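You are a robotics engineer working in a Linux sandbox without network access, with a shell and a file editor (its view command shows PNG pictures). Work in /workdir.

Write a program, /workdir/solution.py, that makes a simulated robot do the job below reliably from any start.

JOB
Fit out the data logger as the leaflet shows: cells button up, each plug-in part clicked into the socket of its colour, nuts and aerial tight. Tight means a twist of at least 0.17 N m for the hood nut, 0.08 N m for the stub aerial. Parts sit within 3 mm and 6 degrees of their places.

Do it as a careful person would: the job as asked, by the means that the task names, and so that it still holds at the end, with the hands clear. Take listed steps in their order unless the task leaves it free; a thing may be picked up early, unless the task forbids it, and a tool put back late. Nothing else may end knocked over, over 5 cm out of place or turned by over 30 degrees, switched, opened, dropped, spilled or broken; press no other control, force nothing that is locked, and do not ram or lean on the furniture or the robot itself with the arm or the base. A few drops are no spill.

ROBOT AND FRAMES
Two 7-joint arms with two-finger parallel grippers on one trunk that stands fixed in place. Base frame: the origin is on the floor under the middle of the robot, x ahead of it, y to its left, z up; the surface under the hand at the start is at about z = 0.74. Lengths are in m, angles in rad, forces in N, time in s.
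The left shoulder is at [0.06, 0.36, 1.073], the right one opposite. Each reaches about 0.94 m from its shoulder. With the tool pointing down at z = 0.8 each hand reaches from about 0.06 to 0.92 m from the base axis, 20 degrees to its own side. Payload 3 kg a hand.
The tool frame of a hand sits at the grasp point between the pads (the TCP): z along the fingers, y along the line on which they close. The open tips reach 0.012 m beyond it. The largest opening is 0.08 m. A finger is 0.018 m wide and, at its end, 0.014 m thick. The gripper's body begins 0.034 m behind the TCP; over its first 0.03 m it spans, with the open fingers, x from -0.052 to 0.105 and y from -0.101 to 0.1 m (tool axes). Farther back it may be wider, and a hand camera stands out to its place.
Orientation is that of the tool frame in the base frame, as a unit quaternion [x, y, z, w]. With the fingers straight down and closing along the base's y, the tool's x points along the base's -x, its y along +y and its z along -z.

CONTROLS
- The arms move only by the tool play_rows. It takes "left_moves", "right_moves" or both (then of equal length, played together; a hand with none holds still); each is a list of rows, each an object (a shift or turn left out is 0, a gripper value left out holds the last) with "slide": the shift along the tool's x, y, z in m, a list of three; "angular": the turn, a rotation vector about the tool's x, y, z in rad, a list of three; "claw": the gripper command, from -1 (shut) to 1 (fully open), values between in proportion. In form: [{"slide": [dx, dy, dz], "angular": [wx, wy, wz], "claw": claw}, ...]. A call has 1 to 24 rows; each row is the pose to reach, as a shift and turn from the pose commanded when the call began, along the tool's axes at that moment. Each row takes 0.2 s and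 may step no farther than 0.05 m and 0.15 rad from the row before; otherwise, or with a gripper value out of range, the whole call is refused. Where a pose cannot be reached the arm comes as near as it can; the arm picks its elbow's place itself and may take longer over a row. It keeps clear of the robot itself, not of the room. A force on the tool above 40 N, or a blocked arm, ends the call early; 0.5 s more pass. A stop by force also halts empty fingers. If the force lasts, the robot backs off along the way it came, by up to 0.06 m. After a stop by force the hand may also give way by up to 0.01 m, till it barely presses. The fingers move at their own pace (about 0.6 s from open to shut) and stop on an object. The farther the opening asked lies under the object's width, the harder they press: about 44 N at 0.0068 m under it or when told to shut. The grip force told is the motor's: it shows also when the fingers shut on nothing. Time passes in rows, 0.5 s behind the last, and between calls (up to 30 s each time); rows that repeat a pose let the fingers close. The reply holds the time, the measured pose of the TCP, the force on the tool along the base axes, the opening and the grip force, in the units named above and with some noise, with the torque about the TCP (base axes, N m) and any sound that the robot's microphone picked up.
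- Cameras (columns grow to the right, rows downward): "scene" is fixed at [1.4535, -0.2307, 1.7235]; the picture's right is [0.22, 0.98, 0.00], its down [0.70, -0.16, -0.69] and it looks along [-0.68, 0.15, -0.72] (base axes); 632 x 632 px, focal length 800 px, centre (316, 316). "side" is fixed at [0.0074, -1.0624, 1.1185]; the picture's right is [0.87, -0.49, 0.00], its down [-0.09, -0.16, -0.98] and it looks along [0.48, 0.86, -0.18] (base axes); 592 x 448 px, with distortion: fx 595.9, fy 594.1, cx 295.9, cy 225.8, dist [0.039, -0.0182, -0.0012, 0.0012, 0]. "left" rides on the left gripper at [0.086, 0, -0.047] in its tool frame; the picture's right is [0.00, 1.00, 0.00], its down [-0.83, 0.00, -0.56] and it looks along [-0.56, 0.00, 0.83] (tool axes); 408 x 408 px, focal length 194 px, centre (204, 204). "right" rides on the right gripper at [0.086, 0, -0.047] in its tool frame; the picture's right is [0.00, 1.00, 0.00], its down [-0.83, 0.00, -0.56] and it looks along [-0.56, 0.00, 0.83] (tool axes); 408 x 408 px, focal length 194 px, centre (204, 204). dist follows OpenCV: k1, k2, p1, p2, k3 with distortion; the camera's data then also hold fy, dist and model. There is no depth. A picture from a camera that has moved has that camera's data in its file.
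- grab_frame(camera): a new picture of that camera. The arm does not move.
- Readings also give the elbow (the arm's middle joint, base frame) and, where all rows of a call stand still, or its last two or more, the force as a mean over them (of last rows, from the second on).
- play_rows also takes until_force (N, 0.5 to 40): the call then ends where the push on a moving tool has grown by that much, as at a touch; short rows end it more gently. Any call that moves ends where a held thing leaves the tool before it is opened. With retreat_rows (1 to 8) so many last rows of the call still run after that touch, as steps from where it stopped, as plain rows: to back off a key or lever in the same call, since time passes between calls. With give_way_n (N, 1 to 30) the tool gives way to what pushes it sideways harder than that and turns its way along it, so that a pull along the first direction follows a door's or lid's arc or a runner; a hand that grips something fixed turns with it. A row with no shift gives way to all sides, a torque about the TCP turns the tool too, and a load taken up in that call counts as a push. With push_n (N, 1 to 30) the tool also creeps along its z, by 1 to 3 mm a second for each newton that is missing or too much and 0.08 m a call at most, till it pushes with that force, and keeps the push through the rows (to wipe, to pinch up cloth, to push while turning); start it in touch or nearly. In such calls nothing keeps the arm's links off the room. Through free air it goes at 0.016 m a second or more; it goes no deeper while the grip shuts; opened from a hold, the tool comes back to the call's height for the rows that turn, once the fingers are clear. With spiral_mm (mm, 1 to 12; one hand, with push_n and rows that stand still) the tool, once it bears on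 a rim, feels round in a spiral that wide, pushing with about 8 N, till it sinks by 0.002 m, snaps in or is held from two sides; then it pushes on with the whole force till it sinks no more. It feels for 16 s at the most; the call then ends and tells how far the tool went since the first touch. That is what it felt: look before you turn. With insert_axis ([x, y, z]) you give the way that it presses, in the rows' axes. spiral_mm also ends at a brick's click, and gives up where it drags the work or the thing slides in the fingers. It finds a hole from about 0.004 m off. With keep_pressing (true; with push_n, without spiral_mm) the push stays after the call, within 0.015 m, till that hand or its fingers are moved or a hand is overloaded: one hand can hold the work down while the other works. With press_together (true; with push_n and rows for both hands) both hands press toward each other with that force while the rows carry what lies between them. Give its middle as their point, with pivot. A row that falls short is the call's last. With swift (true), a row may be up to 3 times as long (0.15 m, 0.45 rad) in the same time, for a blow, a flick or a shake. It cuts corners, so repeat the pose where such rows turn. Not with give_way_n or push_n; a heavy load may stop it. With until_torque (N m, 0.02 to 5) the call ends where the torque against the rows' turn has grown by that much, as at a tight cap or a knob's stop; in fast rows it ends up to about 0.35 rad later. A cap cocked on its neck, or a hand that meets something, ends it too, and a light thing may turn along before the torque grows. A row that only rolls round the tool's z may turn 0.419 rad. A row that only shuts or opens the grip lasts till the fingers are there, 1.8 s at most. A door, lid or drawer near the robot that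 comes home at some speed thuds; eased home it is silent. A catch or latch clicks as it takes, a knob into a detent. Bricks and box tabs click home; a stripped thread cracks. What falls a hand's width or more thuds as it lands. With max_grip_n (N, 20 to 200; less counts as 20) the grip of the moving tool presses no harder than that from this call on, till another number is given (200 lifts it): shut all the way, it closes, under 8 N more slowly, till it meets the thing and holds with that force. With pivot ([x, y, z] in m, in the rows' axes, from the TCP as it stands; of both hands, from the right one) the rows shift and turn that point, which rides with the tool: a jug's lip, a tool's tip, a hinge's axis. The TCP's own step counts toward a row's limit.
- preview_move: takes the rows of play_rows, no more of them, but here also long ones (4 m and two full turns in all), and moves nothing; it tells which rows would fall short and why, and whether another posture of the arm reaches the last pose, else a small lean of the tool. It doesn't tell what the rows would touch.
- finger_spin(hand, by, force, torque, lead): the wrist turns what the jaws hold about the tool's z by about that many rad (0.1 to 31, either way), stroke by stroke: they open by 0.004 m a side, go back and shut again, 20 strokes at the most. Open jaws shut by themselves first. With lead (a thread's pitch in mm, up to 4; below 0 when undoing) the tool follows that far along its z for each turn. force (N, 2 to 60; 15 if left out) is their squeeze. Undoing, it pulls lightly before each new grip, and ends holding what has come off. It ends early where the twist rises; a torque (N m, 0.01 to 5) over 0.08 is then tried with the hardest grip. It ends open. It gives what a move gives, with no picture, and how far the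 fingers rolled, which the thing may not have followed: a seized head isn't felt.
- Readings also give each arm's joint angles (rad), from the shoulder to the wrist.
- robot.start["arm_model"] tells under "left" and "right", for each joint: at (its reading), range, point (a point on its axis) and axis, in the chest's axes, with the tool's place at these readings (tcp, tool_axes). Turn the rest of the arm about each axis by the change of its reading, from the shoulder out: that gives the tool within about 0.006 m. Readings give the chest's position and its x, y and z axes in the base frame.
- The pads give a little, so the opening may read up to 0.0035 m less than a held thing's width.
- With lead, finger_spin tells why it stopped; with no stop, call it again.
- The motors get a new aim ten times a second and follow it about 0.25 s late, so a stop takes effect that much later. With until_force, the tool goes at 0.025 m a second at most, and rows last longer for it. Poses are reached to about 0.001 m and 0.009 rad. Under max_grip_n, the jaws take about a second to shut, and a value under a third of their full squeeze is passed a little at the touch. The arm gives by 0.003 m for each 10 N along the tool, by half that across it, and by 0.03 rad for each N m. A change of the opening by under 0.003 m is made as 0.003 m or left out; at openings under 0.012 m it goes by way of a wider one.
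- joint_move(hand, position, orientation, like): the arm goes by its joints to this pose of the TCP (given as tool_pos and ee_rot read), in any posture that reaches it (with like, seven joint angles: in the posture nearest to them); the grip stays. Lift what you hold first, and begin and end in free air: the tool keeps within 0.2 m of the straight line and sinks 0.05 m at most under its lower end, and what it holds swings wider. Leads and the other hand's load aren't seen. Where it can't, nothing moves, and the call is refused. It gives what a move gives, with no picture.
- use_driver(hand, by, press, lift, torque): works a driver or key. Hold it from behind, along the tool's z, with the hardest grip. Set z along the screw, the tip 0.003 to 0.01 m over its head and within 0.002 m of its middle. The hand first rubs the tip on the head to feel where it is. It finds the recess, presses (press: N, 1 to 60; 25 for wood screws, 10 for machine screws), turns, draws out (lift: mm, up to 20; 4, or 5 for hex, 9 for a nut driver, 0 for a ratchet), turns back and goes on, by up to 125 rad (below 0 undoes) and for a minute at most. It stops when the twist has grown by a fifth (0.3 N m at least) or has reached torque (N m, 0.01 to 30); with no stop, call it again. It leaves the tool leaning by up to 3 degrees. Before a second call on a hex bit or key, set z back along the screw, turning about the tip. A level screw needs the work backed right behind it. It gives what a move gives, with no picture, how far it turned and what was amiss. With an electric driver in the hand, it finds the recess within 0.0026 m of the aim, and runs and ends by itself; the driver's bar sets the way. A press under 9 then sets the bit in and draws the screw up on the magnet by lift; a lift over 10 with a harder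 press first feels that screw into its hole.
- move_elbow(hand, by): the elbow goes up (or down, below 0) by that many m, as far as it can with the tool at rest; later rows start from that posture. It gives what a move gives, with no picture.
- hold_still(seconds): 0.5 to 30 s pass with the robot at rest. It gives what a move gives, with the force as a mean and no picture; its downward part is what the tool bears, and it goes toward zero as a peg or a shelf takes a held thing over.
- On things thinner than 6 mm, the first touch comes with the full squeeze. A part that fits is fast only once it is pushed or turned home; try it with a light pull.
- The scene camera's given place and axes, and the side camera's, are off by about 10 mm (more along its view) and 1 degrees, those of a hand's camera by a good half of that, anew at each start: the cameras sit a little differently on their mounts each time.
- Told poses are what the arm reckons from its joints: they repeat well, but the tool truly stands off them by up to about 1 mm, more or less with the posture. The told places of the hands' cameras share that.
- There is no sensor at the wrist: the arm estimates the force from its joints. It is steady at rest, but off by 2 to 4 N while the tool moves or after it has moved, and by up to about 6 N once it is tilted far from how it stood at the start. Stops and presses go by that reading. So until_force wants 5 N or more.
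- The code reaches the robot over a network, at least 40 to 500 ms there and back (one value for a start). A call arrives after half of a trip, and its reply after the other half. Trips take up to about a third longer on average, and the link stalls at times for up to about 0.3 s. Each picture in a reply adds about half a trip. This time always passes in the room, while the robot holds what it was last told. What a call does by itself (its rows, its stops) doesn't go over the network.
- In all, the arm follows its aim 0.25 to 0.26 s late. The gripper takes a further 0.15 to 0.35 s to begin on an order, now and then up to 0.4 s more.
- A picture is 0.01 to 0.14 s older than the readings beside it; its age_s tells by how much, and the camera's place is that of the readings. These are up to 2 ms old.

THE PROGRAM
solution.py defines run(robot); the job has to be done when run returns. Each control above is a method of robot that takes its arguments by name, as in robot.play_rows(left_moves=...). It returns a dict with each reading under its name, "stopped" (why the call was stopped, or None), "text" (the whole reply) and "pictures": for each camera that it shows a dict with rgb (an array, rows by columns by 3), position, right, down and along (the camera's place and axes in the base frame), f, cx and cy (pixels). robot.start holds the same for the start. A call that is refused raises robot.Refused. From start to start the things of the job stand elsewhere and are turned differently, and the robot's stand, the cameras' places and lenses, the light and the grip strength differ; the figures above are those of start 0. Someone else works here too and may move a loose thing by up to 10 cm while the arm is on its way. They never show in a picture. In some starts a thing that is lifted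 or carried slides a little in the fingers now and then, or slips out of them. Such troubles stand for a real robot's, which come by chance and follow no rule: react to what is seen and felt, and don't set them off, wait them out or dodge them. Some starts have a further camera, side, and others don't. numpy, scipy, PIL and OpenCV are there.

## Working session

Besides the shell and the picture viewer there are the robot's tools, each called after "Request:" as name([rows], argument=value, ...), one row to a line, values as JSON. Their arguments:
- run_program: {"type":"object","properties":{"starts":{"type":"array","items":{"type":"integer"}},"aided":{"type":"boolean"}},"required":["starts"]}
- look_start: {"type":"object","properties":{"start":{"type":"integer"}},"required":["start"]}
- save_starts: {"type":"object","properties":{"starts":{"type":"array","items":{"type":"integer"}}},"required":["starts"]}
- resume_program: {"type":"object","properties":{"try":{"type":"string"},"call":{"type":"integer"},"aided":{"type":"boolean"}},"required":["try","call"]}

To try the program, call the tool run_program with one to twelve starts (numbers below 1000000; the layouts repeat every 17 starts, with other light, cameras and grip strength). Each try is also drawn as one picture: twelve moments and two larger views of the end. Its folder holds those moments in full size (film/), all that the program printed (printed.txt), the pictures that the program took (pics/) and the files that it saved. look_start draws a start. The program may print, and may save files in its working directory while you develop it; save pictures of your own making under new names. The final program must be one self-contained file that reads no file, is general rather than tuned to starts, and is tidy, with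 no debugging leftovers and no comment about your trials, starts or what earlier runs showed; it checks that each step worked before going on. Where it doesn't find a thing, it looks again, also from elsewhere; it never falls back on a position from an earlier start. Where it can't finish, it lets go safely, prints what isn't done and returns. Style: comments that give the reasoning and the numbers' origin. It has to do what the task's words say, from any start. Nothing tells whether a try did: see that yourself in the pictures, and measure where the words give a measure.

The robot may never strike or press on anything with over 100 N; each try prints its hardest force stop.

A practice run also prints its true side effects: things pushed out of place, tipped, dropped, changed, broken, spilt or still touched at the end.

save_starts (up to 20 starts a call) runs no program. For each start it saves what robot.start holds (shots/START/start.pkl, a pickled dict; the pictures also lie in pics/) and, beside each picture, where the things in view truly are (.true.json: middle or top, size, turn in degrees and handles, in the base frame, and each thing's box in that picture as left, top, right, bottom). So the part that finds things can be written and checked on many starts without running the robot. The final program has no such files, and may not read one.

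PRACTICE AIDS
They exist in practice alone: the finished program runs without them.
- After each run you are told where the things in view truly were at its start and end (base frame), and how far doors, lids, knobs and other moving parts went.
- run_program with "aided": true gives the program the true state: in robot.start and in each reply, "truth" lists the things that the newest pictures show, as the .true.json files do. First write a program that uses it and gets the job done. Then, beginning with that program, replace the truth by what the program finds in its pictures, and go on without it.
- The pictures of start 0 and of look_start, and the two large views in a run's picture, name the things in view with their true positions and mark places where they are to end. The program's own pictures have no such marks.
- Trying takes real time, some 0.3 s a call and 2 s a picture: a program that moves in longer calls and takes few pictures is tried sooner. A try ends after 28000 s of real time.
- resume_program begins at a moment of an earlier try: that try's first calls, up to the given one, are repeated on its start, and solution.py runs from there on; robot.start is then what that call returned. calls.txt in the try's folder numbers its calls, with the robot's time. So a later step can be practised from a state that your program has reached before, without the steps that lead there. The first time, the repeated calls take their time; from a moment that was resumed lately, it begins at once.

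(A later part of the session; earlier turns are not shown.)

Request:
run_program(starts=[158,159,160,161,162,163,164,165,166,167,168,169])

```text
start 158: the program did not end by itself; ended at 73 s after 59 calls; force stops 0; side effects: none; picture: runs/036_start158/film.png
truly, at the start (base frame, m): lithium cell middle [0.783, -0.039, 0.775], turned -149.0 degrees; lithium cell middle [0.765, -0.13, 0.775], turned -90.0 degrees; lithium cell middle [0.855, -0.188, 0.765], turned 63.0 degrees; lithium cell middle [0.747, -0.206, 0.775], turned 76.0 degrees; desiccant canister middle [0.705, -0.24, 0.768], turned -90.0 degrees; circuit board middle [0.757, 0.09, 0.768], turned -90.0 degrees; logger hood middle [0.661, 0.358, 0.797], turned -6.0 degrees; terminal plug middle [0.647, -0.286, 0.746], turned -78.0 degrees; terminal plug middle [0.506, -0.182, 0.756], turned -139.0 degrees; terminal plug middle [0.579, -0.182, 0.756], turned 85.0 degrees; terminal plug middle [0.466, -0.112, 0.746], turned -7.0 degrees; blade fuse middle [0.563, -0.102, 0.756], turned -45.0 degrees; memory module middle [0.389, -0.252, 0.746], turned 168.0 degrees; radio module middle [0.71, -0.101, 0.756], turned 106.0 degrees; hood nut middle [0.64, -0.206, 0.76], turned 147.0 degrees; hood nut middle [0.643, -0.118, 0.76], turned 0.0 degrees
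truly, at the end (base frame, m): lithium cell middle [0.783, -0.039, 0.775], turned -149.0 degrees; lithium cell middle [0.765, -0.13, 0.775], turned -90.0 degrees; lithium cell middle [0.855, -0.188, 0.765], turned 63.0 degrees; lithium cell middle [0.747, -0.206, 0.775], turned 76.0 degrees; desiccant canister middle [0.705, -0.24, 0.768], turned -90.0 degrees; circuit board middle [0.757, 0.09, 0.768], turned -90.0 degrees; logger hood middle [0.661, 0.358, 0.797], turned -6.0 degrees; terminal plug middle [0.647, -0.286, 0.746], turned -78.0 degrees; terminal plug middle [0.506, -0.182, 0.756], turned -139.0 degrees; terminal plug middle [0.579, -0.182, 0.756], turned 85.0 degrees; terminal plug middle [0.466, -0.112, 0.746], turned -7.0 degrees; blade fuse middle [0.563, -0.102, 0.756], turned -45.0 degrees; memory module middle [0.389, -0.252, 0.746], turned 168.0 degrees; radio module middle [0.71, -0.101, 0.756], turned 106.0 degrees; hood nut middle [0.64, -0.206, 0.76], turned 147.0 degrees; hood nut middle [0.643, -0.118, 0.76], turned 0.0 degrees

start 159: the program ran to its end; ended at 2153 s after 1032 calls; force stops 0; side effects: none; picture: runs/036_start159/film.png
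truly, at the start (base frame, m): lithium cell middle [0.838, -0.153, 0.775], turned -40.0 degrees; lithium cell middle [0.815, -0.23, 0.775], turned -90.0 degrees; lithium cell middle [0.889, -0.272, 0.765], turned -61.0 degrees; lithium cell middle [0.778, -0.384, 0.765], turned -12.0 degrees; desiccant canister middle [0.778, -0.229, 0.768], turned 5.0 degrees; circuit board middle [0.807, -0.01, 0.768], turned -90.0 degrees; logger hood middle [0.695, 0.255, 0.797], turned 0.0 degrees; terminal plug middle [0.651, -0.351, 0.756], turned -55.0 degrees; terminal plug middle [0.536, -0.229, 0.756], turned 46.0 degrees; terminal plug middle [0.635, -0.177, 0.756], turned -141.0 degrees; terminal plug middle [0.54, -0.196, 0.756], turned 158.0 degrees; blade fuse middle [0.518, -0.276, 0.751], turned -107.0 degrees; memory module middle [0.452, -0.403, 0.746], turned -125.0 degrees; radio module middle [0.732, -0.2, 0.756], turned 96.0 degrees; hood nut middle [0.688, -0.202, 0.76], turned -36.0 degrees; hood nut middle [0.7, -0.324, 0.76], turned 101.0 degrees
truly, at the end (base frame, m): lithium cell middle [0.695, -0.011, 0.784], turned 24.0 degrees; lithium cell middle [0.695, 0.069, 0.784], turned -35.0 degrees; lithium cell middle [0.696, -0.049, 0.784], turned 15.0 degrees; lithium cell middle [0.695, 0.029, 0.784], turned 24.0 degrees; desiccant canister middle [0.695, -0.091, 0.776], turned 31.0 degrees; circuit board middle [0.627, -0.009, 0.776], turned -90.0 degrees; logger hood middle [0.66, -0.01, 0.805], turned -90.0 degrees; terminal plug middle [0.621, 0.063, 0.786], turned 90.0 degrees; terminal plug middle [0.621, 0.04, 0.786], turned 90.0 degrees; terminal plug middle [0.621, 0.017, 0.786], turned 90.0 degrees; terminal plug middle [0.621, -0.006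, 0.786], turned 90.0 degrees; blade fuse middle [0.621, -0.028, 0.784], turned 90.0 degrees; memory module middle [0.621, -0.052, 0.79], turned 90.0 degrees; radio module middle [0.621, -0.08, 0.791], turned 90.0 degrees; hood nut middle [0.659, -0.121, 0.834], turned -85.0 degrees; hood nut middle [0.659, 0.101, 0.834], turned 123.0 degrees
cell 4: the cell has left the fingers
red plug: the red plug has left the fingers

start 160: the program ran to its end; ended at 2702 s after 1121 calls; force stops 0; side effects: none; picture: runs/036_start160/film.png
truly, at the start (base frame, m): lithium cell middle [0.775, -0.21, 0.775], turned 92.0 degrees; lithium cell middle [0.766, -0.261, 0.775], turned -76.0 degrees; lithium cell middle [0.755, -0.321, 0.775], turned -6.0 degrees; lithium cell middle [0.67, -0.458, 0.753], turned 3.0 degrees; desiccant canister middle [0.723, -0.453, 0.75], turned -178.0 degrees; circuit board middle [0.757, -0.06, 0.768], turned -90.0 degrees; logger hood middle [0.645, 0.205, 0.797], turned 0.0 degrees; terminal plug middle [0.554, -0.381, 0.756], turned -67.0 degrees; terminal plug middle [0.524, -0.239, 0.756], turned 12.0 degrees; terminal plug middle [0.552, -0.272, 0.756], turned 167.0 degrees; terminal plug middle [0.571, -0.309, 0.756], turned 158.0 degrees; blade fuse middle [0.589, -0.229, 0.756], turned -82.0 degrees; memory module middle [0.461, -0.426, 0.746], turned 136.0 degrees; radio module middle [0.653, -0.352, 0.756], turned -78.0 degrees; hood nut middle [0.707, -0.264, 0.76], turned -143.0 degrees; hood nut middle [0.663, -0.259, 0.76], turned 159.0 degrees
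truly, at the end (base frame, m): lithium cell middle [0.647, 0.02, 0.784], turned 153.0 degrees; lithium cell middle [0.647, -0.06, 0.784], turned -48.0 degrees; lithium cell middle [0.646, -0.02, 0.784], turned 36.0 degrees; lithium cell middle [0.646, -0.099, 0.784], turned 15.0 degrees; desiccant canister middle [0.646, -0.139, 0.776], turned 180.0 degrees; circuit board middle [0.578, -0.059, 0.776], turned -90.0 degrees; logger hood middle [0.611, -0.06, 0.805], turned -90.0 degrees; terminal plug middle [0.573, 0.013, 0.786], turned 90.0 degrees; terminal plug middle [0.573, -0.01, 0.786], turned 90.0 degrees; terminal plug middle [0.572, -0.033, 0.786], turned 90.0 degrees; terminal plug middle [0.572, -0.056, 0.786], turned 90.0 degrees; blade fuse middle [0.572, -0.078, 0.784], turned 90.0 degrees; memory module middle [0.572, -0.102, 0.79], turned 90.0 degrees; radio module middle [0.572, -0.129, 0.792], turned 90.0 degrees; hood nut middle [0.61, 0.051, 0.834], turned -98.0 degrees; hood nut middle [0.61, -0.171, 0.834], turned 103.0 degrees
circuit board: the circuit board has left the fingers
circuit board: the circuit board has left the fingers
aerial: the aerial has slid too far to be handed over

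start 161: the program ran to its end; ended at 1985 s after 925 calls; force stops 0; side effects: none; picture: runs/036_start161/film.png
truly, at the start (base frame, m): lithium cell middle [0.793, -0.181, 0.775], turned -109.0 degrees; lithium cell middle [0.765, -0.23, 0.775], turned -90.0 degrees; lithium cell middle [0.82, -0.262, 0.765], turned -32.0 degrees; lithium cell middle [0.808, -0.406, 0.753], turned -173.0 degrees; desiccant canister middle [0.633, -0.325, 0.768], turned 120.0 degrees; circuit board middle [0.757, -0.01, 0.768], turned -90.0 degrees; logger hood middle [0.645, 0.255, 0.797], turned 0.0 degrees; terminal plug middle [0.442, -0.308, 0.746], turned 21.0 degrees; terminal plug middle [0.388, -0.201, 0.746], turned 150.0 degrees; terminal plug middle [0.59, -0.22, 0.763], turned -90.0 degrees; terminal plug middle [0.5, -0.293, 0.756], turned 19.0 degrees; blade fuse middle [0.547, -0.177, 0.756], turned 47.0 degrees; memory module middle [0.615, -0.421, 0.746], turned -10.0 degrees; radio module middle [0.648, -0.207, 0.756], turned 7.0 degrees; hood nut middle [0.644, -0.244, 0.76], turned 45.0 degrees; hood nut middle [0.705, -0.24, 0.76], turned -90.0 degrees
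truly, at the end (base frame, m): lithium cell middle [0.646, 0.03, 0.784], turned -80.0 degrees; lithium cell middle [0.645, 0.069, 0.784], turned -27.0 degrees; lithium cell middle [0.645, -0.01, 0.784], turned -52.0 degrees; lithium cell middle [0.646, -0.05, 0.784], turned -67.0 degrees; desiccant canister middle [0.645, -0.09, 0.776], turned 157.0 degrees; circuit board middle [0.577, -0.009, 0.776], turned -90.0 degrees; logger hood middle [0.61, -0.009, 0.805], turned -90.0 degrees; terminal plug middle [0.571, 0.063, 0.786], turned 90.0 degrees; terminal plug middle [0.571, 0.04, 0.786], turned 89.0 degrees; terminal plug middle [0.571, 0.016, 0.786], turned -90.0 degrees; terminal plug middle [0.571, -0.006, 0.786], turned 90.0 degrees; blade fuse middle [0.571, -0.028, 0.784], turned 90.0 degrees; memory module middle [0.571, -0.051, 0.789], turned 90.0 degrees; radio module middle [0.571, -0.079, 0.792], turned 90.0 degrees; hood nut middle [0.61, -0.121, 0.834], turned -7.0 degrees; hood nut middle [0.609, 0.101, 0.834], turned -96.0 degrees
cell 4: the cell has left the fingers
aerial: the aerial has left the fingers

start 162: the program ran to its end; ended at 1679 s after 816 calls; force stops 0; side effects: none; picture: runs/036_start162/film.png
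truly, at the start (base frame, m): lithium cell middle [0.765, -0.125, 0.775], turned -90.0 degrees; lithium cell middle [0.765, -0.18, 0.775], turned -90.0 degrees; lithium cell middle [0.82, -0.237, 0.765], turned -91.0 degrees; lithium cell middle [0.777, -0.316, 0.775], turned 152.0 degrees; desiccant canister middle [0.727, -0.345, 0.75], turned 176.0 degrees; circuit board middle [0.757, 0.04, 0.768], turned -90.0 degrees; logger hood middle [0.639, 0.365, 0.797], turned -179.0 degrees; terminal plug middle [0.604, -0.386, 0.746], turned -100.0 degrees; terminal plug middle [0.567, -0.135, 0.756], turned 26.0 degrees; terminal plug middle [0.5, -0.147, 0.756], turned -132.0 degrees; terminal plug middle [0.408, -0.218, 0.746], turned 19.0 degrees; blade fuse middle [0.489, -0.218, 0.756], turned 89.0 degrees; memory module middle [0.51, -0.341, 0.749], turned 156.0 degrees; radio module middle [0.669, -0.149, 0.756], turned 67.0 degrees; hood nut middle [0.667, -0.211, 0.76], turned -96.0 degrees; hood nut middle [0.737, -0.229, 0.76], turned -71.0 degrees
truly, at the end (base frame, m): lithium cell middle [0.646, -0.001, 0.784], turned -66.0 degrees; lithium cell middle [0.646, 0.079, 0.784], turned -69.0 degrees; lithium cell middle [0.646, 0.039, 0.784], turned -54.0 degrees; lithium cell middle [0.646, 0.12, 0.784], turned -148.0 degrees; desiccant canister middle [0.646, -0.04, 0.776], turned -120.0 degrees; circuit board middle [0.578, 0.041, 0.776], turned -90.0 degrees; logger hood middle [0.61, 0.04, 0.805], turned 90.0 degrees; terminal plug middle [0.572, 0.113, 0.786], turned 90.0 degrees; terminal plug middle [0.572, 0.09, 0.786], turned 90.0 degrees; terminal plug middle [0.572, 0.067, 0.786], turned 90.0 degrees; terminal plug middle [0.572, 0.044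, 0.786], turned 90.0 degrees; blade fuse middle [0.572, 0.022, 0.784], turned 90.0 degrees; memory module middle [0.572, -0.002, 0.789], turned -90.0 degrees; radio module middle [0.572, -0.03, 0.791], turned 90.0 degrees; hood nut middle [0.61, -0.071, 0.834], turned -75.0 degrees; hood nut middle [0.61, 0.151, 0.834], turned -63.0 degrees
memory module: the memory module seems to have moved

start 163: the program did not end by itself; ended at 84 s after 59 calls; force stops 0; side effects: none; picture: runs/036_start163/film.png
truly, at the start (base frame, m): lithium cell middle [0.801, -0.049, 0.775], turned -1.0 degrees; lithium cell middle [0.736, -0.069, 0.775], turned -79.0 degrees; lithium cell middle [0.874, -0.165, 0.765], turned -134.0 degrees; lithium cell middle [0.844, -0.312, 0.753], turned -8.0 degrees; desiccant canister middle [0.773, -0.245, 0.768], turned 86.0 degrees; circuit board middle [0.807, 0.09, 0.768], turned -90.0 degrees; logger hood middle [0.685, 0.322, 0.797], turned 175.0 degrees; terminal plug middle [0.518, -0.279, 0.746], turned 45.0 degrees; terminal plug middle [0.54, -0.165, 0.756], turned -91.0 degrees; terminal plug middle [0.64, -0.12, 0.763], turned -90.0 degrees; terminal plug middle [0.615, -0.117, 0.756], turned -81.0 degrees; blade fuse middle [0.558, -0.088, 0.756], turned 0.0 degrees; memory module middle [0.611, -0.281, 0.746], turned -72.0 degrees; radio module middle [0.681, -0.119, 0.756], turned -35.0 degrees; hood nut middle [0.714, -0.265, 0.76], turned 167.0 degrees; hood nut middle [0.732, -0.181, 0.76], turned 30.0 degrees
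truly, at the end (base frame, m): lithium cell middle [0.801, -0.049, 0.775], turned -1.0 degrees; lithium cell middle [0.736, -0.069, 0.775], turned -79.0 degrees; lithium cell middle [0.874, -0.165, 0.765], turned -134.0 degrees; lithium cell middle [0.844, -0.312, 0.753], turned -8.0 degrees; desiccant canister middle [0.773, -0.245, 0.768], turned 86.0 degrees; circuit board middle [0.807, 0.09, 0.768], turned -90.0 degrees; logger hood middle [0.685, 0.322, 0.797], turned 175.0 degrees; terminal plug middle [0.518, -0.279, 0.746], turned 45.0 degrees; terminal plug middle [0.54, -0.165, 0.756], turned -91.0 degrees; terminal plug middle [0.64, -0.12, 0.763], turned -90.0 degrees; terminal plug middle [0.615, -0.117, 0.756], turned -81.0 degrees; blade fuse middle [0.558, -0.088, 0.756], turned 0.0 degrees; memory module middle [0.611, -0.281, 0.746], turned -72.0 degrees; radio module middle [0.681, -0.119, 0.756], turned -35.0 degrees; hood nut middle [0.714, -0.265, 0.76], turned 167.0 degrees; hood nut middle [0.732, -0.181, 0.76], turned 30.0 degrees

start 164: the program ran to its end; ended at 1914 s after 959 calls; force stops 0; side effects: none; picture: runs/036_start164/film.png
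truly, at the start (base frame, m): lithium cell middle [0.761, -0.039, 0.775], turned 65.0 degrees; lithium cell middle [0.765, -0.13, 0.775], turned -90.0 degrees; lithium cell middle [0.846, -0.175, 0.765], turned -135.0 degrees; lithium cell middle [0.802, -0.284, 0.765], turned 70.0 degrees; desiccant canister middle [0.719, -0.144, 0.768], turned -74.0 degrees; circuit board middle [0.757, 0.09, 0.768], turned -90.0 degrees; logger hood middle [0.674, 0.389, 0.797], turned -3.0 degrees; terminal plug middle [0.401, -0.222, 0.746], turned 64.0 degrees; terminal plug middle [0.561, -0.137, 0.756], turned -173.0 degrees; terminal plug middle [0.544, -0.096, 0.756], turned -103.0 degrees; terminal plug middle [0.507, -0.11, 0.756], turned -173.0 degrees; blade fuse middle [0.51, -0.076, 0.756], turned 70.0 degrees; memory module middle [0.567, -0.266, 0.756], turned -64.0 degrees; radio module middle [0.628, -0.277, 0.753], turned -115.0 degrees; hood nut middle [0.705, -0.085, 0.76], turned -90.0 degrees; hood nut middle [0.667, -0.098, 0.76], turned 80.0 degrees
truly, at the end (base frame, m): lithium cell middle [0.645, 0.17, 0.784], turned 84.0 degrees; lithium cell middle [0.646, 0.089, 0.784], turned -68.0 degrees; lithium cell middle [0.645, 0.049, 0.784], turned -78.0 degrees; lithium cell middle [0.646, 0.129, 0.784], turned 103.0 degrees; desiccant canister middle [0.645, 0.009, 0.776], turned -56.0 degrees; circuit board middle [0.578, 0.09, 0.776], turned -90.0 degrees; logger hood middle [0.609, 0.089, 0.805], turned -90.0 degrees; terminal plug middle [0.572, 0.163, 0.786], turned 90.0 degrees; terminal plug middle [0.572, 0.139, 0.786], turned 90.0 degrees; terminal plug middle [0.572, 0.117, 0.786], turned 90.0 degrees; terminal plug middle [0.572,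 0.094, 0.786], turned 90.0 degrees; blade fuse middle [0.571, 0.071, 0.784], turned 90.0 degrees; memory module middle [0.571, 0.048, 0.79], turned 90.0 degrees; radio module middle [0.571, 0.02, 0.791], turned 89.0 degrees; hood nut middle [0.609, 0.2, 0.834], turned 55.0 degrees; hood nut middle [0.609, -0.022, 0.834], turned -28.0 degrees
cell 1: the cell seems to have moved

start 165: the program did not end by itself; ended at 78 s after 59 calls; force stops 0; side effects: none; picture: runs/036_start165/film.png
truly, at the start (base frame, m): lithium cell middle [0.79, -0.117, 0.775], turned 175.0 degrees; lithium cell middle [0.865, -0.18, 0.775], turned -90.0 degrees; lithium cell middle [0.846, -0.238, 0.775], turned 2.0 degrees; lithium cell middle [0.88, -0.307, 0.775], turned -87.0 degrees; desiccant canister middle [0.758, -0.165, 0.768], turned -74.0 degrees; circuit board middle [0.857, 0.04, 0.768], turned -90.0 degrees; logger hood middle [0.745, 0.305, 0.797], turned 0.0 degrees; terminal plug middle [0.618, -0.28, 0.756], turned 93.0 degrees; terminal plug middle [0.664, -0.134, 0.756], turned 49.0 degrees; terminal plug middle [0.663, -0.176, 0.756], turned 58.0 degrees; terminal plug middle [0.497, -0.179, 0.746], turned 72.0 degrees; blade fuse middle [0.467, -0.14, 0.746], turned -174.0 degrees; memory module middle [0.656, -0.386, 0.746], turned -106.0 degrees; radio module middle [0.741, -0.25, 0.756], turned -15.0 degrees; hood nut middle [0.804, -0.252, 0.76], turned 50.0 degrees; hood nut middle [0.793, -0.298, 0.76], turned -121.0 degrees
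truly, at the end (base frame, m): lithium cell middle [0.79, -0.117, 0.775], turned 175.0 degrees; lithium cell middle [0.865, -0.18, 0.775], turned -90.0 degrees; lithium cell middle [0.846, -0.238, 0.775], turned 2.0 degrees; lithium cell middle [0.88, -0.307, 0.775], turned -87.0 degrees; desiccant canister middle [0.758, -0.165, 0.768], turned -74.0 degrees; circuit board middle [0.857, 0.04, 0.768], turned -90.0 degrees; logger hood middle [0.745, 0.305, 0.797], turned 0.0 degrees; terminal plug middle [0.618, -0.28, 0.756], turned 93.0 degrees; terminal plug middle [0.664, -0.134, 0.756], turned 49.0 degrees; terminal plug middle [0.663, -0.176, 0.756], turned 58.0 degrees; terminal plug middle [0.497, -0.179, 0.746], turned 72.0 degrees; blade fuse middle [0.467, -0.14, 0.746], turned -174.0 degrees; memory module middle [0.656, -0.386, 0.746], turned -106.0 degrees; radio module middle [0.741, -0.25, 0.756], turned -15.0 degrees; hood nut middle [0.804, -0.252, 0.76], turned 50.0 degrees; hood nut middle [0.793, -0.298, 0.76], turned -121.0 degrees

start 166: the program ran to its end; ended at 1820 s after 978 calls; force stops 0; side effects: none; picture: runs/036_start166/film.png
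truly, at the start (base frame, m): lithium cell middle [0.78, -0.183, 0.775], turned 153.0 degrees; lithium cell middle [0.677, -0.173, 0.775], turned 171.0 degrees; lithium cell middle [0.88, -0.269, 0.765], turned 124.0 degrees; lithium cell middle [0.822, -0.387, 0.765], turned 72.0 degrees; desiccant canister middle [0.762, -0.365, 0.768], turned -176.0 degrees; circuit board middle [0.807, -0.01, 0.768], turned -90.0 degrees; logger hood middle [0.695, 0.255, 0.797], turned 0.0 degrees; terminal plug middle [0.601, -0.435, 0.746], turned 18.0 degrees; terminal plug middle [0.57, -0.195, 0.756], turned 160.0 degrees; terminal plug middle [0.635, -0.178, 0.756], turned -168.0 degrees; terminal plug middle [0.46, -0.179, 0.746], turned 86.0 degrees; blade fuse middle [0.517, -0.181, 0.746], turned 65.0 degrees; memory module middle [0.439, -0.36, 0.746], turned 64.0 degrees; radio module middle [0.7, -0.325, 0.756], turned 140.0 degrees; hood nut middle [0.69, -0.415, 0.75], turned 47.0 degrees; hood nut middle [0.756, -0.275, 0.76], turned -21.0 degrees
truly, at the end (base frame, m): lithium cell middle [0.696, 0.07, 0.784], turned -153.0 degrees; lithium cell middle [0.696, -0.01, 0.784], turned 167.0 degrees; lithium cell middle [0.695, -0.05, 0.784], turned -168.0 degrees; lithium cell middle [0.695, 0.03, 0.784], turned 106.0 degrees; desiccant canister middle [0.696, -0.089, 0.776], turned -134.0 degrees; circuit board middle [0.627, -0.01, 0.776], turned -90.0 degrees; logger hood middle [0.661, -0.009, 0.805], turned -90.0 degrees; terminal plug middle [0.622, 0.063, 0.786], turned 90.0 degrees; terminal plug middle [0.622, 0.039, 0.786], turned 91.0 degrees; terminal plug middle [0.621, 0.016, 0.786], turned 90.0 degrees; terminal plug middle [0.621, -0.006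, 0.786], turned 90.0 degrees; blade fuse middle [0.621, -0.029, 0.784], turned 90.0 degrees; memory module middle [0.621, -0.052, 0.789], turned 90.0 degrees; radio module middle [0.621, -0.08, 0.792], turned -90.0 degrees; hood nut middle [0.659, -0.12, 0.834], turned -28.0 degrees; hood nut middle [0.661, 0.102, 0.834], turned -1.0 degrees
yellow plug: the yellow plug seems to have moved
radio module: the radio module has left the fingers

start 167: the program ran to its end; ended at 1817 s after 940 calls; force stops 0; side effects: none; picture: runs/036_start167/film.png
truly, at the start (base frame, m): lithium cell middle [0.878, -0.104, 0.775], turned -65.0 degrees; lithium cell middle [0.817, -0.091, 0.775], turned 5.0 degrees; lithium cell middle [0.852, -0.228, 0.775], turned -27.0 degrees; lithium cell middle [0.94, -0.335, 0.753], turned 81.0 degrees; desiccant canister middle [0.785, -0.289, 0.768], turned -150.0 degrees; circuit board middle [0.857, 0.04, 0.768], turned -90.0 degrees; logger hood middle [0.745, 0.305, 0.797], turned 0.0 degrees; terminal plug middle [0.695, -0.305, 0.756], turned 23.0 degrees; terminal plug middle [0.6, -0.216, 0.756], turned -91.0 degrees; terminal plug middle [0.662, -0.203, 0.756], turned 106.0 degrees; terminal plug middle [0.589, -0.175, 0.756], turned 100.0 degrees; blade fuse middle [0.538, -0.218, 0.746], turned -99.0 degrees; memory module middle [0.667, -0.276, 0.756], turned 171.0 degrees; radio module middle [0.739, -0.287, 0.756], turned -5.0 degrees; hood nut middle [0.827, -0.304, 0.76], turned -56.0 degrees; hood nut middle [0.741, -0.172, 0.76], turned -25.0 degrees
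truly, at the end (base frame, m): lithium cell middle [0.745, 0.04, 0.784], turned -9.0 degrees; lithium cell middle [0.745, 0.119, 0.784], turned 29.0 degrees; lithium cell middle [0.745, 0.08, 0.784], turned 26.0 degrees; lithium cell middle [0.745, 0.001, 0.784], turned 174.0 degrees; desiccant canister middle [0.745, -0.04, 0.776], turned -77.0 degrees; circuit board middle [0.677, 0.041, 0.776], turned -90.0 degrees; logger hood middle [0.71, 0.041, 0.805], turned -90.0 degrees; terminal plug middle [0.671, 0.113, 0.786], turned 90.0 degrees; terminal plug middle [0.671, 0.09, 0.786], turned 91.0 degrees; terminal plug middle [0.671, 0.067, 0.786], turned 90.0 degrees; terminal plug middle [0.671, 0.044, 0.786], turned 90.0 degrees; blade fuse middle [0.671, 0.022, 0.785], turned 90.0 degrees; memory module middle [0.671, -0.001, 0.789], turned 90.0 degrees; radio module middle [0.671, -0.03, 0.791], turned 91.0 degrees; hood nut middle [0.709, 0.151, 0.834], turned -124.0 degrees; hood nut middle [0.709, -0.071, 0.834], turned -69.0 degrees

start 168: the program ran to its end; ended at 2130 s after 1026 calls; force stops 0; side effects: none; picture: runs/036_start168/film.png
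truly, at the start (base frame, m): lithium cell middle [0.803, -0.053, 0.775], turned -162.0 degrees; lithium cell middle [0.815, -0.13, 0.775], turned -90.0 degrees; lithium cell middle [0.897, -0.201, 0.753], turned 78.0 degrees; lithium cell middle [0.741, -0.289, 0.765], turned 90.0 degrees; desiccant canister middle [0.688, -0.196, 0.768], turned -118.0 degrees; circuit board middle [0.807, 0.09, 0.768], turned -90.0 degrees; logger hood middle [0.695, 0.355, 0.797], turned 0.0 degrees; terminal plug middle [0.506, -0.335, 0.746], turned -171.0 degrees; terminal plug middle [0.599, -0.181, 0.756], turned 5.0 degrees; terminal plug middle [0.569, -0.17, 0.756], turned 3.0 degrees; terminal plug middle [0.465, -0.082, 0.746], turned -16.0 degrees; blade fuse middle [0.393, -0.096, 0.746], turned -3.0 degrees; memory module middle [0.615, -0.216, 0.756], turned -86.0 degrees; radio module middle [0.681, -0.276, 0.754], turned -27.0 degrees; hood nut middle [0.755, -0.085, 0.76], turned -90.0 degrees; hood nut middle [0.742, -0.165, 0.76], turned 90.0 degrees
truly, at the end (base frame, m): lithium cell middle [0.696, 0.171, 0.784], turned 63.0 degrees; lithium cell middle [0.695, 0.091, 0.784], turned -164.0 degrees; lithium cell middle [0.696, 0.05, 0.784], turned 75.0 degrees; lithium cell middle [0.695, 0.13, 0.784], turned 142.0 degrees; desiccant canister middle [0.696, 0.01, 0.776], turned -91.0 degrees; circuit board middle [0.628, 0.09, 0.776], turned -90.0 degrees; logger hood middle [0.66, 0.09, 0.805], turned -90.0 degrees; terminal plug middle [0.622, 0.163, 0.786], turned 89.0 degrees; terminal plug middle [0.622, 0.139, 0.786], turned 90.0 degrees; terminal plug middle [0.622, 0.117, 0.786], turned 90.0 degrees; terminal plug middle [0.622, 0.093, 0.786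], turned 90.0 degrees; blade fuse middle [0.622, 0.071, 0.785], turned 89.0 degrees; memory module middle [0.622, 0.048, 0.789], turned 90.0 degrees; radio module middle [0.622, 0.02, 0.791], turned 90.0 degrees; hood nut middle [0.659, -0.02, 0.834], turned -153.0 degrees; hood nut middle [0.66, 0.202, 0.834], turned 17.0 degrees
cell 3: the cell is not where it was
cell 3: the cell seems to have moved
cell 3: the cell seems to have moved

start 169: the program ran to its end; ended at 1920 s after 933 calls; force stops 0; side effects: none; picture: runs/036_start169/film.png
truly, at the start (base frame, m): lithium cell middle [0.718, 0.129, 0.775], turned -87.0 degrees; lithium cell middle [0.648, -0.18, 0.775], turned 121.0 degrees; lithium cell middle [0.832, -0.256, 0.765], turned 166.0 degrees; lithium cell middle [0.784, -0.387, 0.765], turned 86.0 degrees; desiccant canister middle [0.726, -0.254, 0.768], turned 135.0 degrees; circuit board middle [0.757, -0.01, 0.768], turned -90.0 degrees; logger hood middle [0.645, 0.255, 0.797], turned 0.0 degrees; terminal plug middle [0.608, -0.357, 0.756], turned -141.0 degrees; terminal plug middle [0.489, -0.187, 0.756], turned -36.0 degrees; terminal plug middle [0.519, -0.238, 0.756], turned 60.0 degrees; terminal plug middle [0.417, -0.179, 0.746], turned 81.0 degrees; blade fuse middle [0.487, -0.23, 0.756], turned 115.0 degrees; memory module middle [0.536, -0.344, 0.756], turned -22.0 degrees; radio module middle [0.675, -0.227, 0.756], turned -75.0 degrees; hood nut middle [0.705, -0.185, 0.76], turned -90.0 degrees; hood nut middle [0.647, -0.331, 0.76], turned 33.0 degrees
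truly, at the end (base frame, m): lithium cell middle [0.647, 0.07, 0.784], turned -83.0 degrees; lithium cell middle [0.646, -0.01, 0.784], turned 108.0 degrees; lithium cell middle [0.646, -0.05, 0.784], turned 137.0 degrees; lithium cell middle [0.646, 0.029, 0.784], turned 123.0 degrees; desiccant canister middle [0.646, -0.091, 0.776], turned 158.0 degrees; circuit board middle [0.579, -0.009, 0.776], turned -90.0 degrees; logger hood middle [0.61, -0.009, 0.805], turned -90.0 degrees; terminal plug middle [0.573, 0.063, 0.786], turned 90.0 degrees; terminal plug middle [0.573, 0.04, 0.786], turned 90.0 degrees; terminal plug middle [0.573, 0.016, 0.786], turned 90.0 degrees; terminal plug middle [0.573, -0.006, 0.786], turned 90.0 degrees; blade fuse middle [0.573, -0.028, 0.785], turned 90.0 degrees; memory module middle [0.572, -0.051, 0.79], turned 90.0 degrees; radio module middle [0.572, -0.079, 0.791], turned 89.0 degrees; hood nut middle [0.61, -0.121, 0.834], turned -48.0 degrees; hood nut middle [0.611, 0.101, 0.834], turned 39.0 degrees
cell 4: the cell has left the fingers
```

```bash
cd /workdir; cat src/d_vision.py | sed -n 1,178p
```

```text
# ---------------------------------------------------------------- pictures

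# Each material in logarithms, against the bare table beside it: brightness, its spread,
# redness (red over green) and blueness (blue over the other two). Measured in close-ups.
COLOURS = {"mat": (-0.6, 0.16, -0.1, 0.22), "table": (-0.02, 0.1, 0, 0),
           "clear": (-0.5, 0.6, -0.03, 0.08), "white": (0.05, 0.22, 0, 0.02),
           "silver": (-0.17, 0.35, 0, 0.02), "black": (-0.88, 0.27, -0.01, 0.065),
           "red": (-0.5, 0.3, 0.78, -0.42), "yellow": (-0.25, 0.3, 0.12, -0.92),
           "blue": (-0.25, 0.3, -0.41, 0.56), "pink": (-0.15, 0.3, 0.46, 0.09),
           "purple": (-0.75, 0.3, 0.27, 0.48), "orange": (-0.45, 0.3, 0.42, -0.77),
           "gold": (-0.1, 0.4, 0.15, -0.6), "green": (-0.75, 0.3, -0.6, -0.05)}


class Thing:
    """A shape at a pose in the base frame."""

    def __init__(self, shape, pose):
        self.shape, self.pose = shape, pose

    @property
    def place(self):
        return self.pose[:3, 3]

    def pieces(self):
        """The corners of each solid."""
        return [carry(self.pose, solid.corners) for solid in self.shape.solids]

    def hides(self, points, eye):
        back = inverse(self.pose)
        return self.shape.hides(carry(back, points), carry(back, eye))


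def pieces_of(things):
    return [corners for thing in things for corners in thing.pieces()]


def sample(image, pixels):
    """The image's values between its pixels, for an array of rows of (column, row) pairs."""
    return cv2.remap(image, pixels.astype(np.float32), None, cv2.INTER_LINEAR,
                     borderMode=cv2.BORDER_REPLICATE)


class View:
    """A picture from a hand camera."""

    def __init__(self, arm, picture):
        self.arm = arm
        # The camera's told axes have more digits than the tool's quaternion.
        axes = told_pose(picture)[:3, :3] @ arm.told_mount[:3, :3].T
        self.tool = frame(arm.pose[:3, 3], axes)
        self.hand = Thing(hand_shape(round(arm.width * 1e4)), self.tool)
        self.f, self.centre = picture["f"], np.array([picture["cx"], picture["cy"]]) - 0.5
        self.rgb = cv2.GaussianBlur(np.asarray(picture["rgb"], np.float32), (0, 0), 0.7)
        self.size = np.array(self.rgb.shape[1::-1])

    @property
    def camera(self):
        return self.tool @ self.arm.mount

    @property
    def eye(self):
        return self.camera[:3, 3]

    def pixels(self, local):
        """Where points given in the camera's frame show."""
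        return local[..., :2] / np.maximum(local[..., 2:], 5 * MM) * self.f + self.centre

    def project(self, points):
        return self.pixels(carry(inverse(self.camera), points))

    def within(self, pixels, border=4):
        return np.all((pixels > border) & (pixels < self.size - 1 - border), -1)

    def outline(self, corners):
        """The pixel outline of a convex piece, cut off where it reaches behind the camera."""
        local = carry(inverse(self.camera), corners) - 10 * MM * Z
        ahead, behind = local[local[:, 2] > 0], local[local[:, 2] <= 0, None]
        cuts = ahead + (behind - ahead) * ahead[:, 2:] / (ahead[:, 2:] - behind[..., 2:])
        pixels = self.pixels(np.vstack([ahead, cuts.reshape(-1, 3)]) + 10 * MM * Z)
        return cv2.convexHull(np.round(pixels).astype(np.int32)) if len(ahead) else -np.ones((3, 2), np.int32)

    def nearest_edges(self, points, tangents, reach):
        """Looks across each projected edge point for the edge in the picture.

        Gives the direction looked along, how many pixels off the edge lies and how sure it is.
        """
        pixels = self.project(points)
        along = unit(self.project(points + 0.1 * MM * tangents) - pixels)
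        across = along[:, ::-1] * (-1, 1)
        steps = np.arange(-reach - 1, reach + 1.01, 0.5)
        line = pixels[:, None] + steps[:, None] * across[:, None]
        profile = sum(sample(self.rgb, line + k * along[:, None]) for k in (-1, 0, 1)) / 3
        slope = np.linalg.norm(profile[:, 2:] - profile[:, :-2], axis=2)
        # The same contrast makes a smaller step in a dark place.
        strength = slope[:, 1:-1] / (0.04 * profile[:, 2:-2].mean(2) + 4)
        peak = (slope[:, 1:-1] >= slope[:, 2:]) & (slope[:, 1:-1] > slope[:, :-2])
        merit = peak * strength / (strength + 2) * np.exp(-(steps[2:-2] / reach) ** 2)
        rows, best = np.arange(len(points)), merit.argmax(1)
        before, top, after = (slope[rows, best + k] for k in range(3))
        fine = np.clip(0.25 * (before - after) / np.minimum(before - 2 * top + after, -1e-6), -1, 1)
        strength = strength[rows, best] * peak[rows, best]
        return across, steps[best + 2] + fine, strength ** 2 / (strength ** 2 + 1)


def edge_equations(thing, view, reach, screens):
    """For each visible edge point: its place, its pixel shift per metre, its offset and weight."""
    shape, eye = thing.shape, view.eye
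    seen, outline = shape.visible_edges(carry(inverse(thing.pose), eye))
    points = carry(thing.pose, shape.points[seen])
    keep = view.within(view.project(points))
    for screen in screens:
        if screen is not thing:
            keep &= ~screen.hides(points, eye)
    seen, outline, points = seen[keep], outline[keep], points[keep]
    if not len(seen):
        return points, points, np.zeros(0), np.zeros(0)
    tangents = shape.tangents[seen] @ thing.pose[:3, :3].T
    across, offsets, sure = view.nearest_edges(points, tangents, reach)
    local = carry(inverse(view.camera), points)
    rates = np.c_[across, -np.sum(across * local[:, :2], 1) / local[:, 2]] * view.f / local[:, 2:]
    # Neighbouring points share their errors: a stretch of about six pixels counts once.
    stretch = shape.lengths[seen] * np.linalg.norm(np.cross(tangents, unit(points - eye)), axis=1)
    weights = sure * np.where(outline, 1, 0.5) * np.minimum(stretch * view.f / local[:, 2] / 6, 1)
    return points, rates @ view.camera[:3, :3].T, offsets, weights


def robust_step(rows, offsets, weights, prior, drift, reach):
    """Least squares that discounts stray edges; prior and drift hold the unknowns near their start."""
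    step = np.zeros(len(drift))
    for _ in range(6):
        trust = weights / (1 + ((offsets - rows @ step) / (0.3 * reach)) ** 2) / 0.5 ** 2
        step = np.linalg.solve(rows.T @ (rows * trust[:, None]) + prior,
                               rows.T @ (offsets * trust) - prior @ drift)
    return step


def leeway(shifts, turns, axes=np.eye(3)):
    """Information matrix of a pose that may be off by so many mm and degrees along these axes."""
    sigmas = np.r_[np.broadcast_to(shifts, 3) * MM, np.broadcast_to(turns, 3) * DEG]
    both = np.kron(np.eye(2), axes)
    return both @ np.diag(sigmas ** -2.0) @ both.T


def fit_edges(thing, views, prior, screens=(), reaches=(3, 2, 1.5), anchor=None):
    """Moves the thing until its edges lie on those in the pictures."""
    anchor = thing.pose if anchor is None else anchor
    for reach in reaches:
        found = [edge_equations(thing, view, reach, [view.hand, *screens]) for view in views]
        points, rates, offsets, weights = map(np.concatenate, zip(*found))
        rows = np.c_[rates, np.cross(points - thing.pose[:3, 3], rates)]
        step = robust_step(rows, offsets, weights, prior, difference(thing.pose, anchor), reach)
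        thing.pose = nudged(thing.pose, step)


def fit_mount(arm, base, views):
    """Fits the camera's place on the hand, and the base's pose, to the base and the pads.

    Gives how many pixels the edges are typically off afterwards.
    """
    prior = np.zeros((12, 12))
    prior[:6, :6], prior[6:, 6:] = leeway(20, (0.05, 0.05, 5)), leeway(10, 1.5)
    anchor = base.pose
    for reach in (6, 5, 4, 3, 2, 2, 1.5, 1.5):
        found = []
        for view, on_hand in itertools.product(views, (False, True)):
            thing = view.hand if on_hand else base
            points, rates, offsets, weights = edge_equations(thing, view, reach, [view.hand])
            of_base = np.c_[rates, np.cross(points - base.pose[:3, 3], rates)] * (not on_hand)
            of_mount = -np.c_[rates, np.cross(points - view.eye, rates)]
            found.append((np.c_[of_base, of_mount @ np.kron(np.eye(2), view.tool[:3, :3])],
                          offsets, weights))
        drift = np.r_[difference(base.pose, anchor), difference(arm.mount, arm.told_mount)]
        rows, offsets, weights = map(np.concatenate, zip(*found))
        step = robust_step(rows, offsets, weights, prior, drift, reach)
        base.pose, arm.mount = nudged(base.pose, step[:6]), nudged(arm.mount, step[6:])
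    return np.average(abs(offsets), weights=weights)
```

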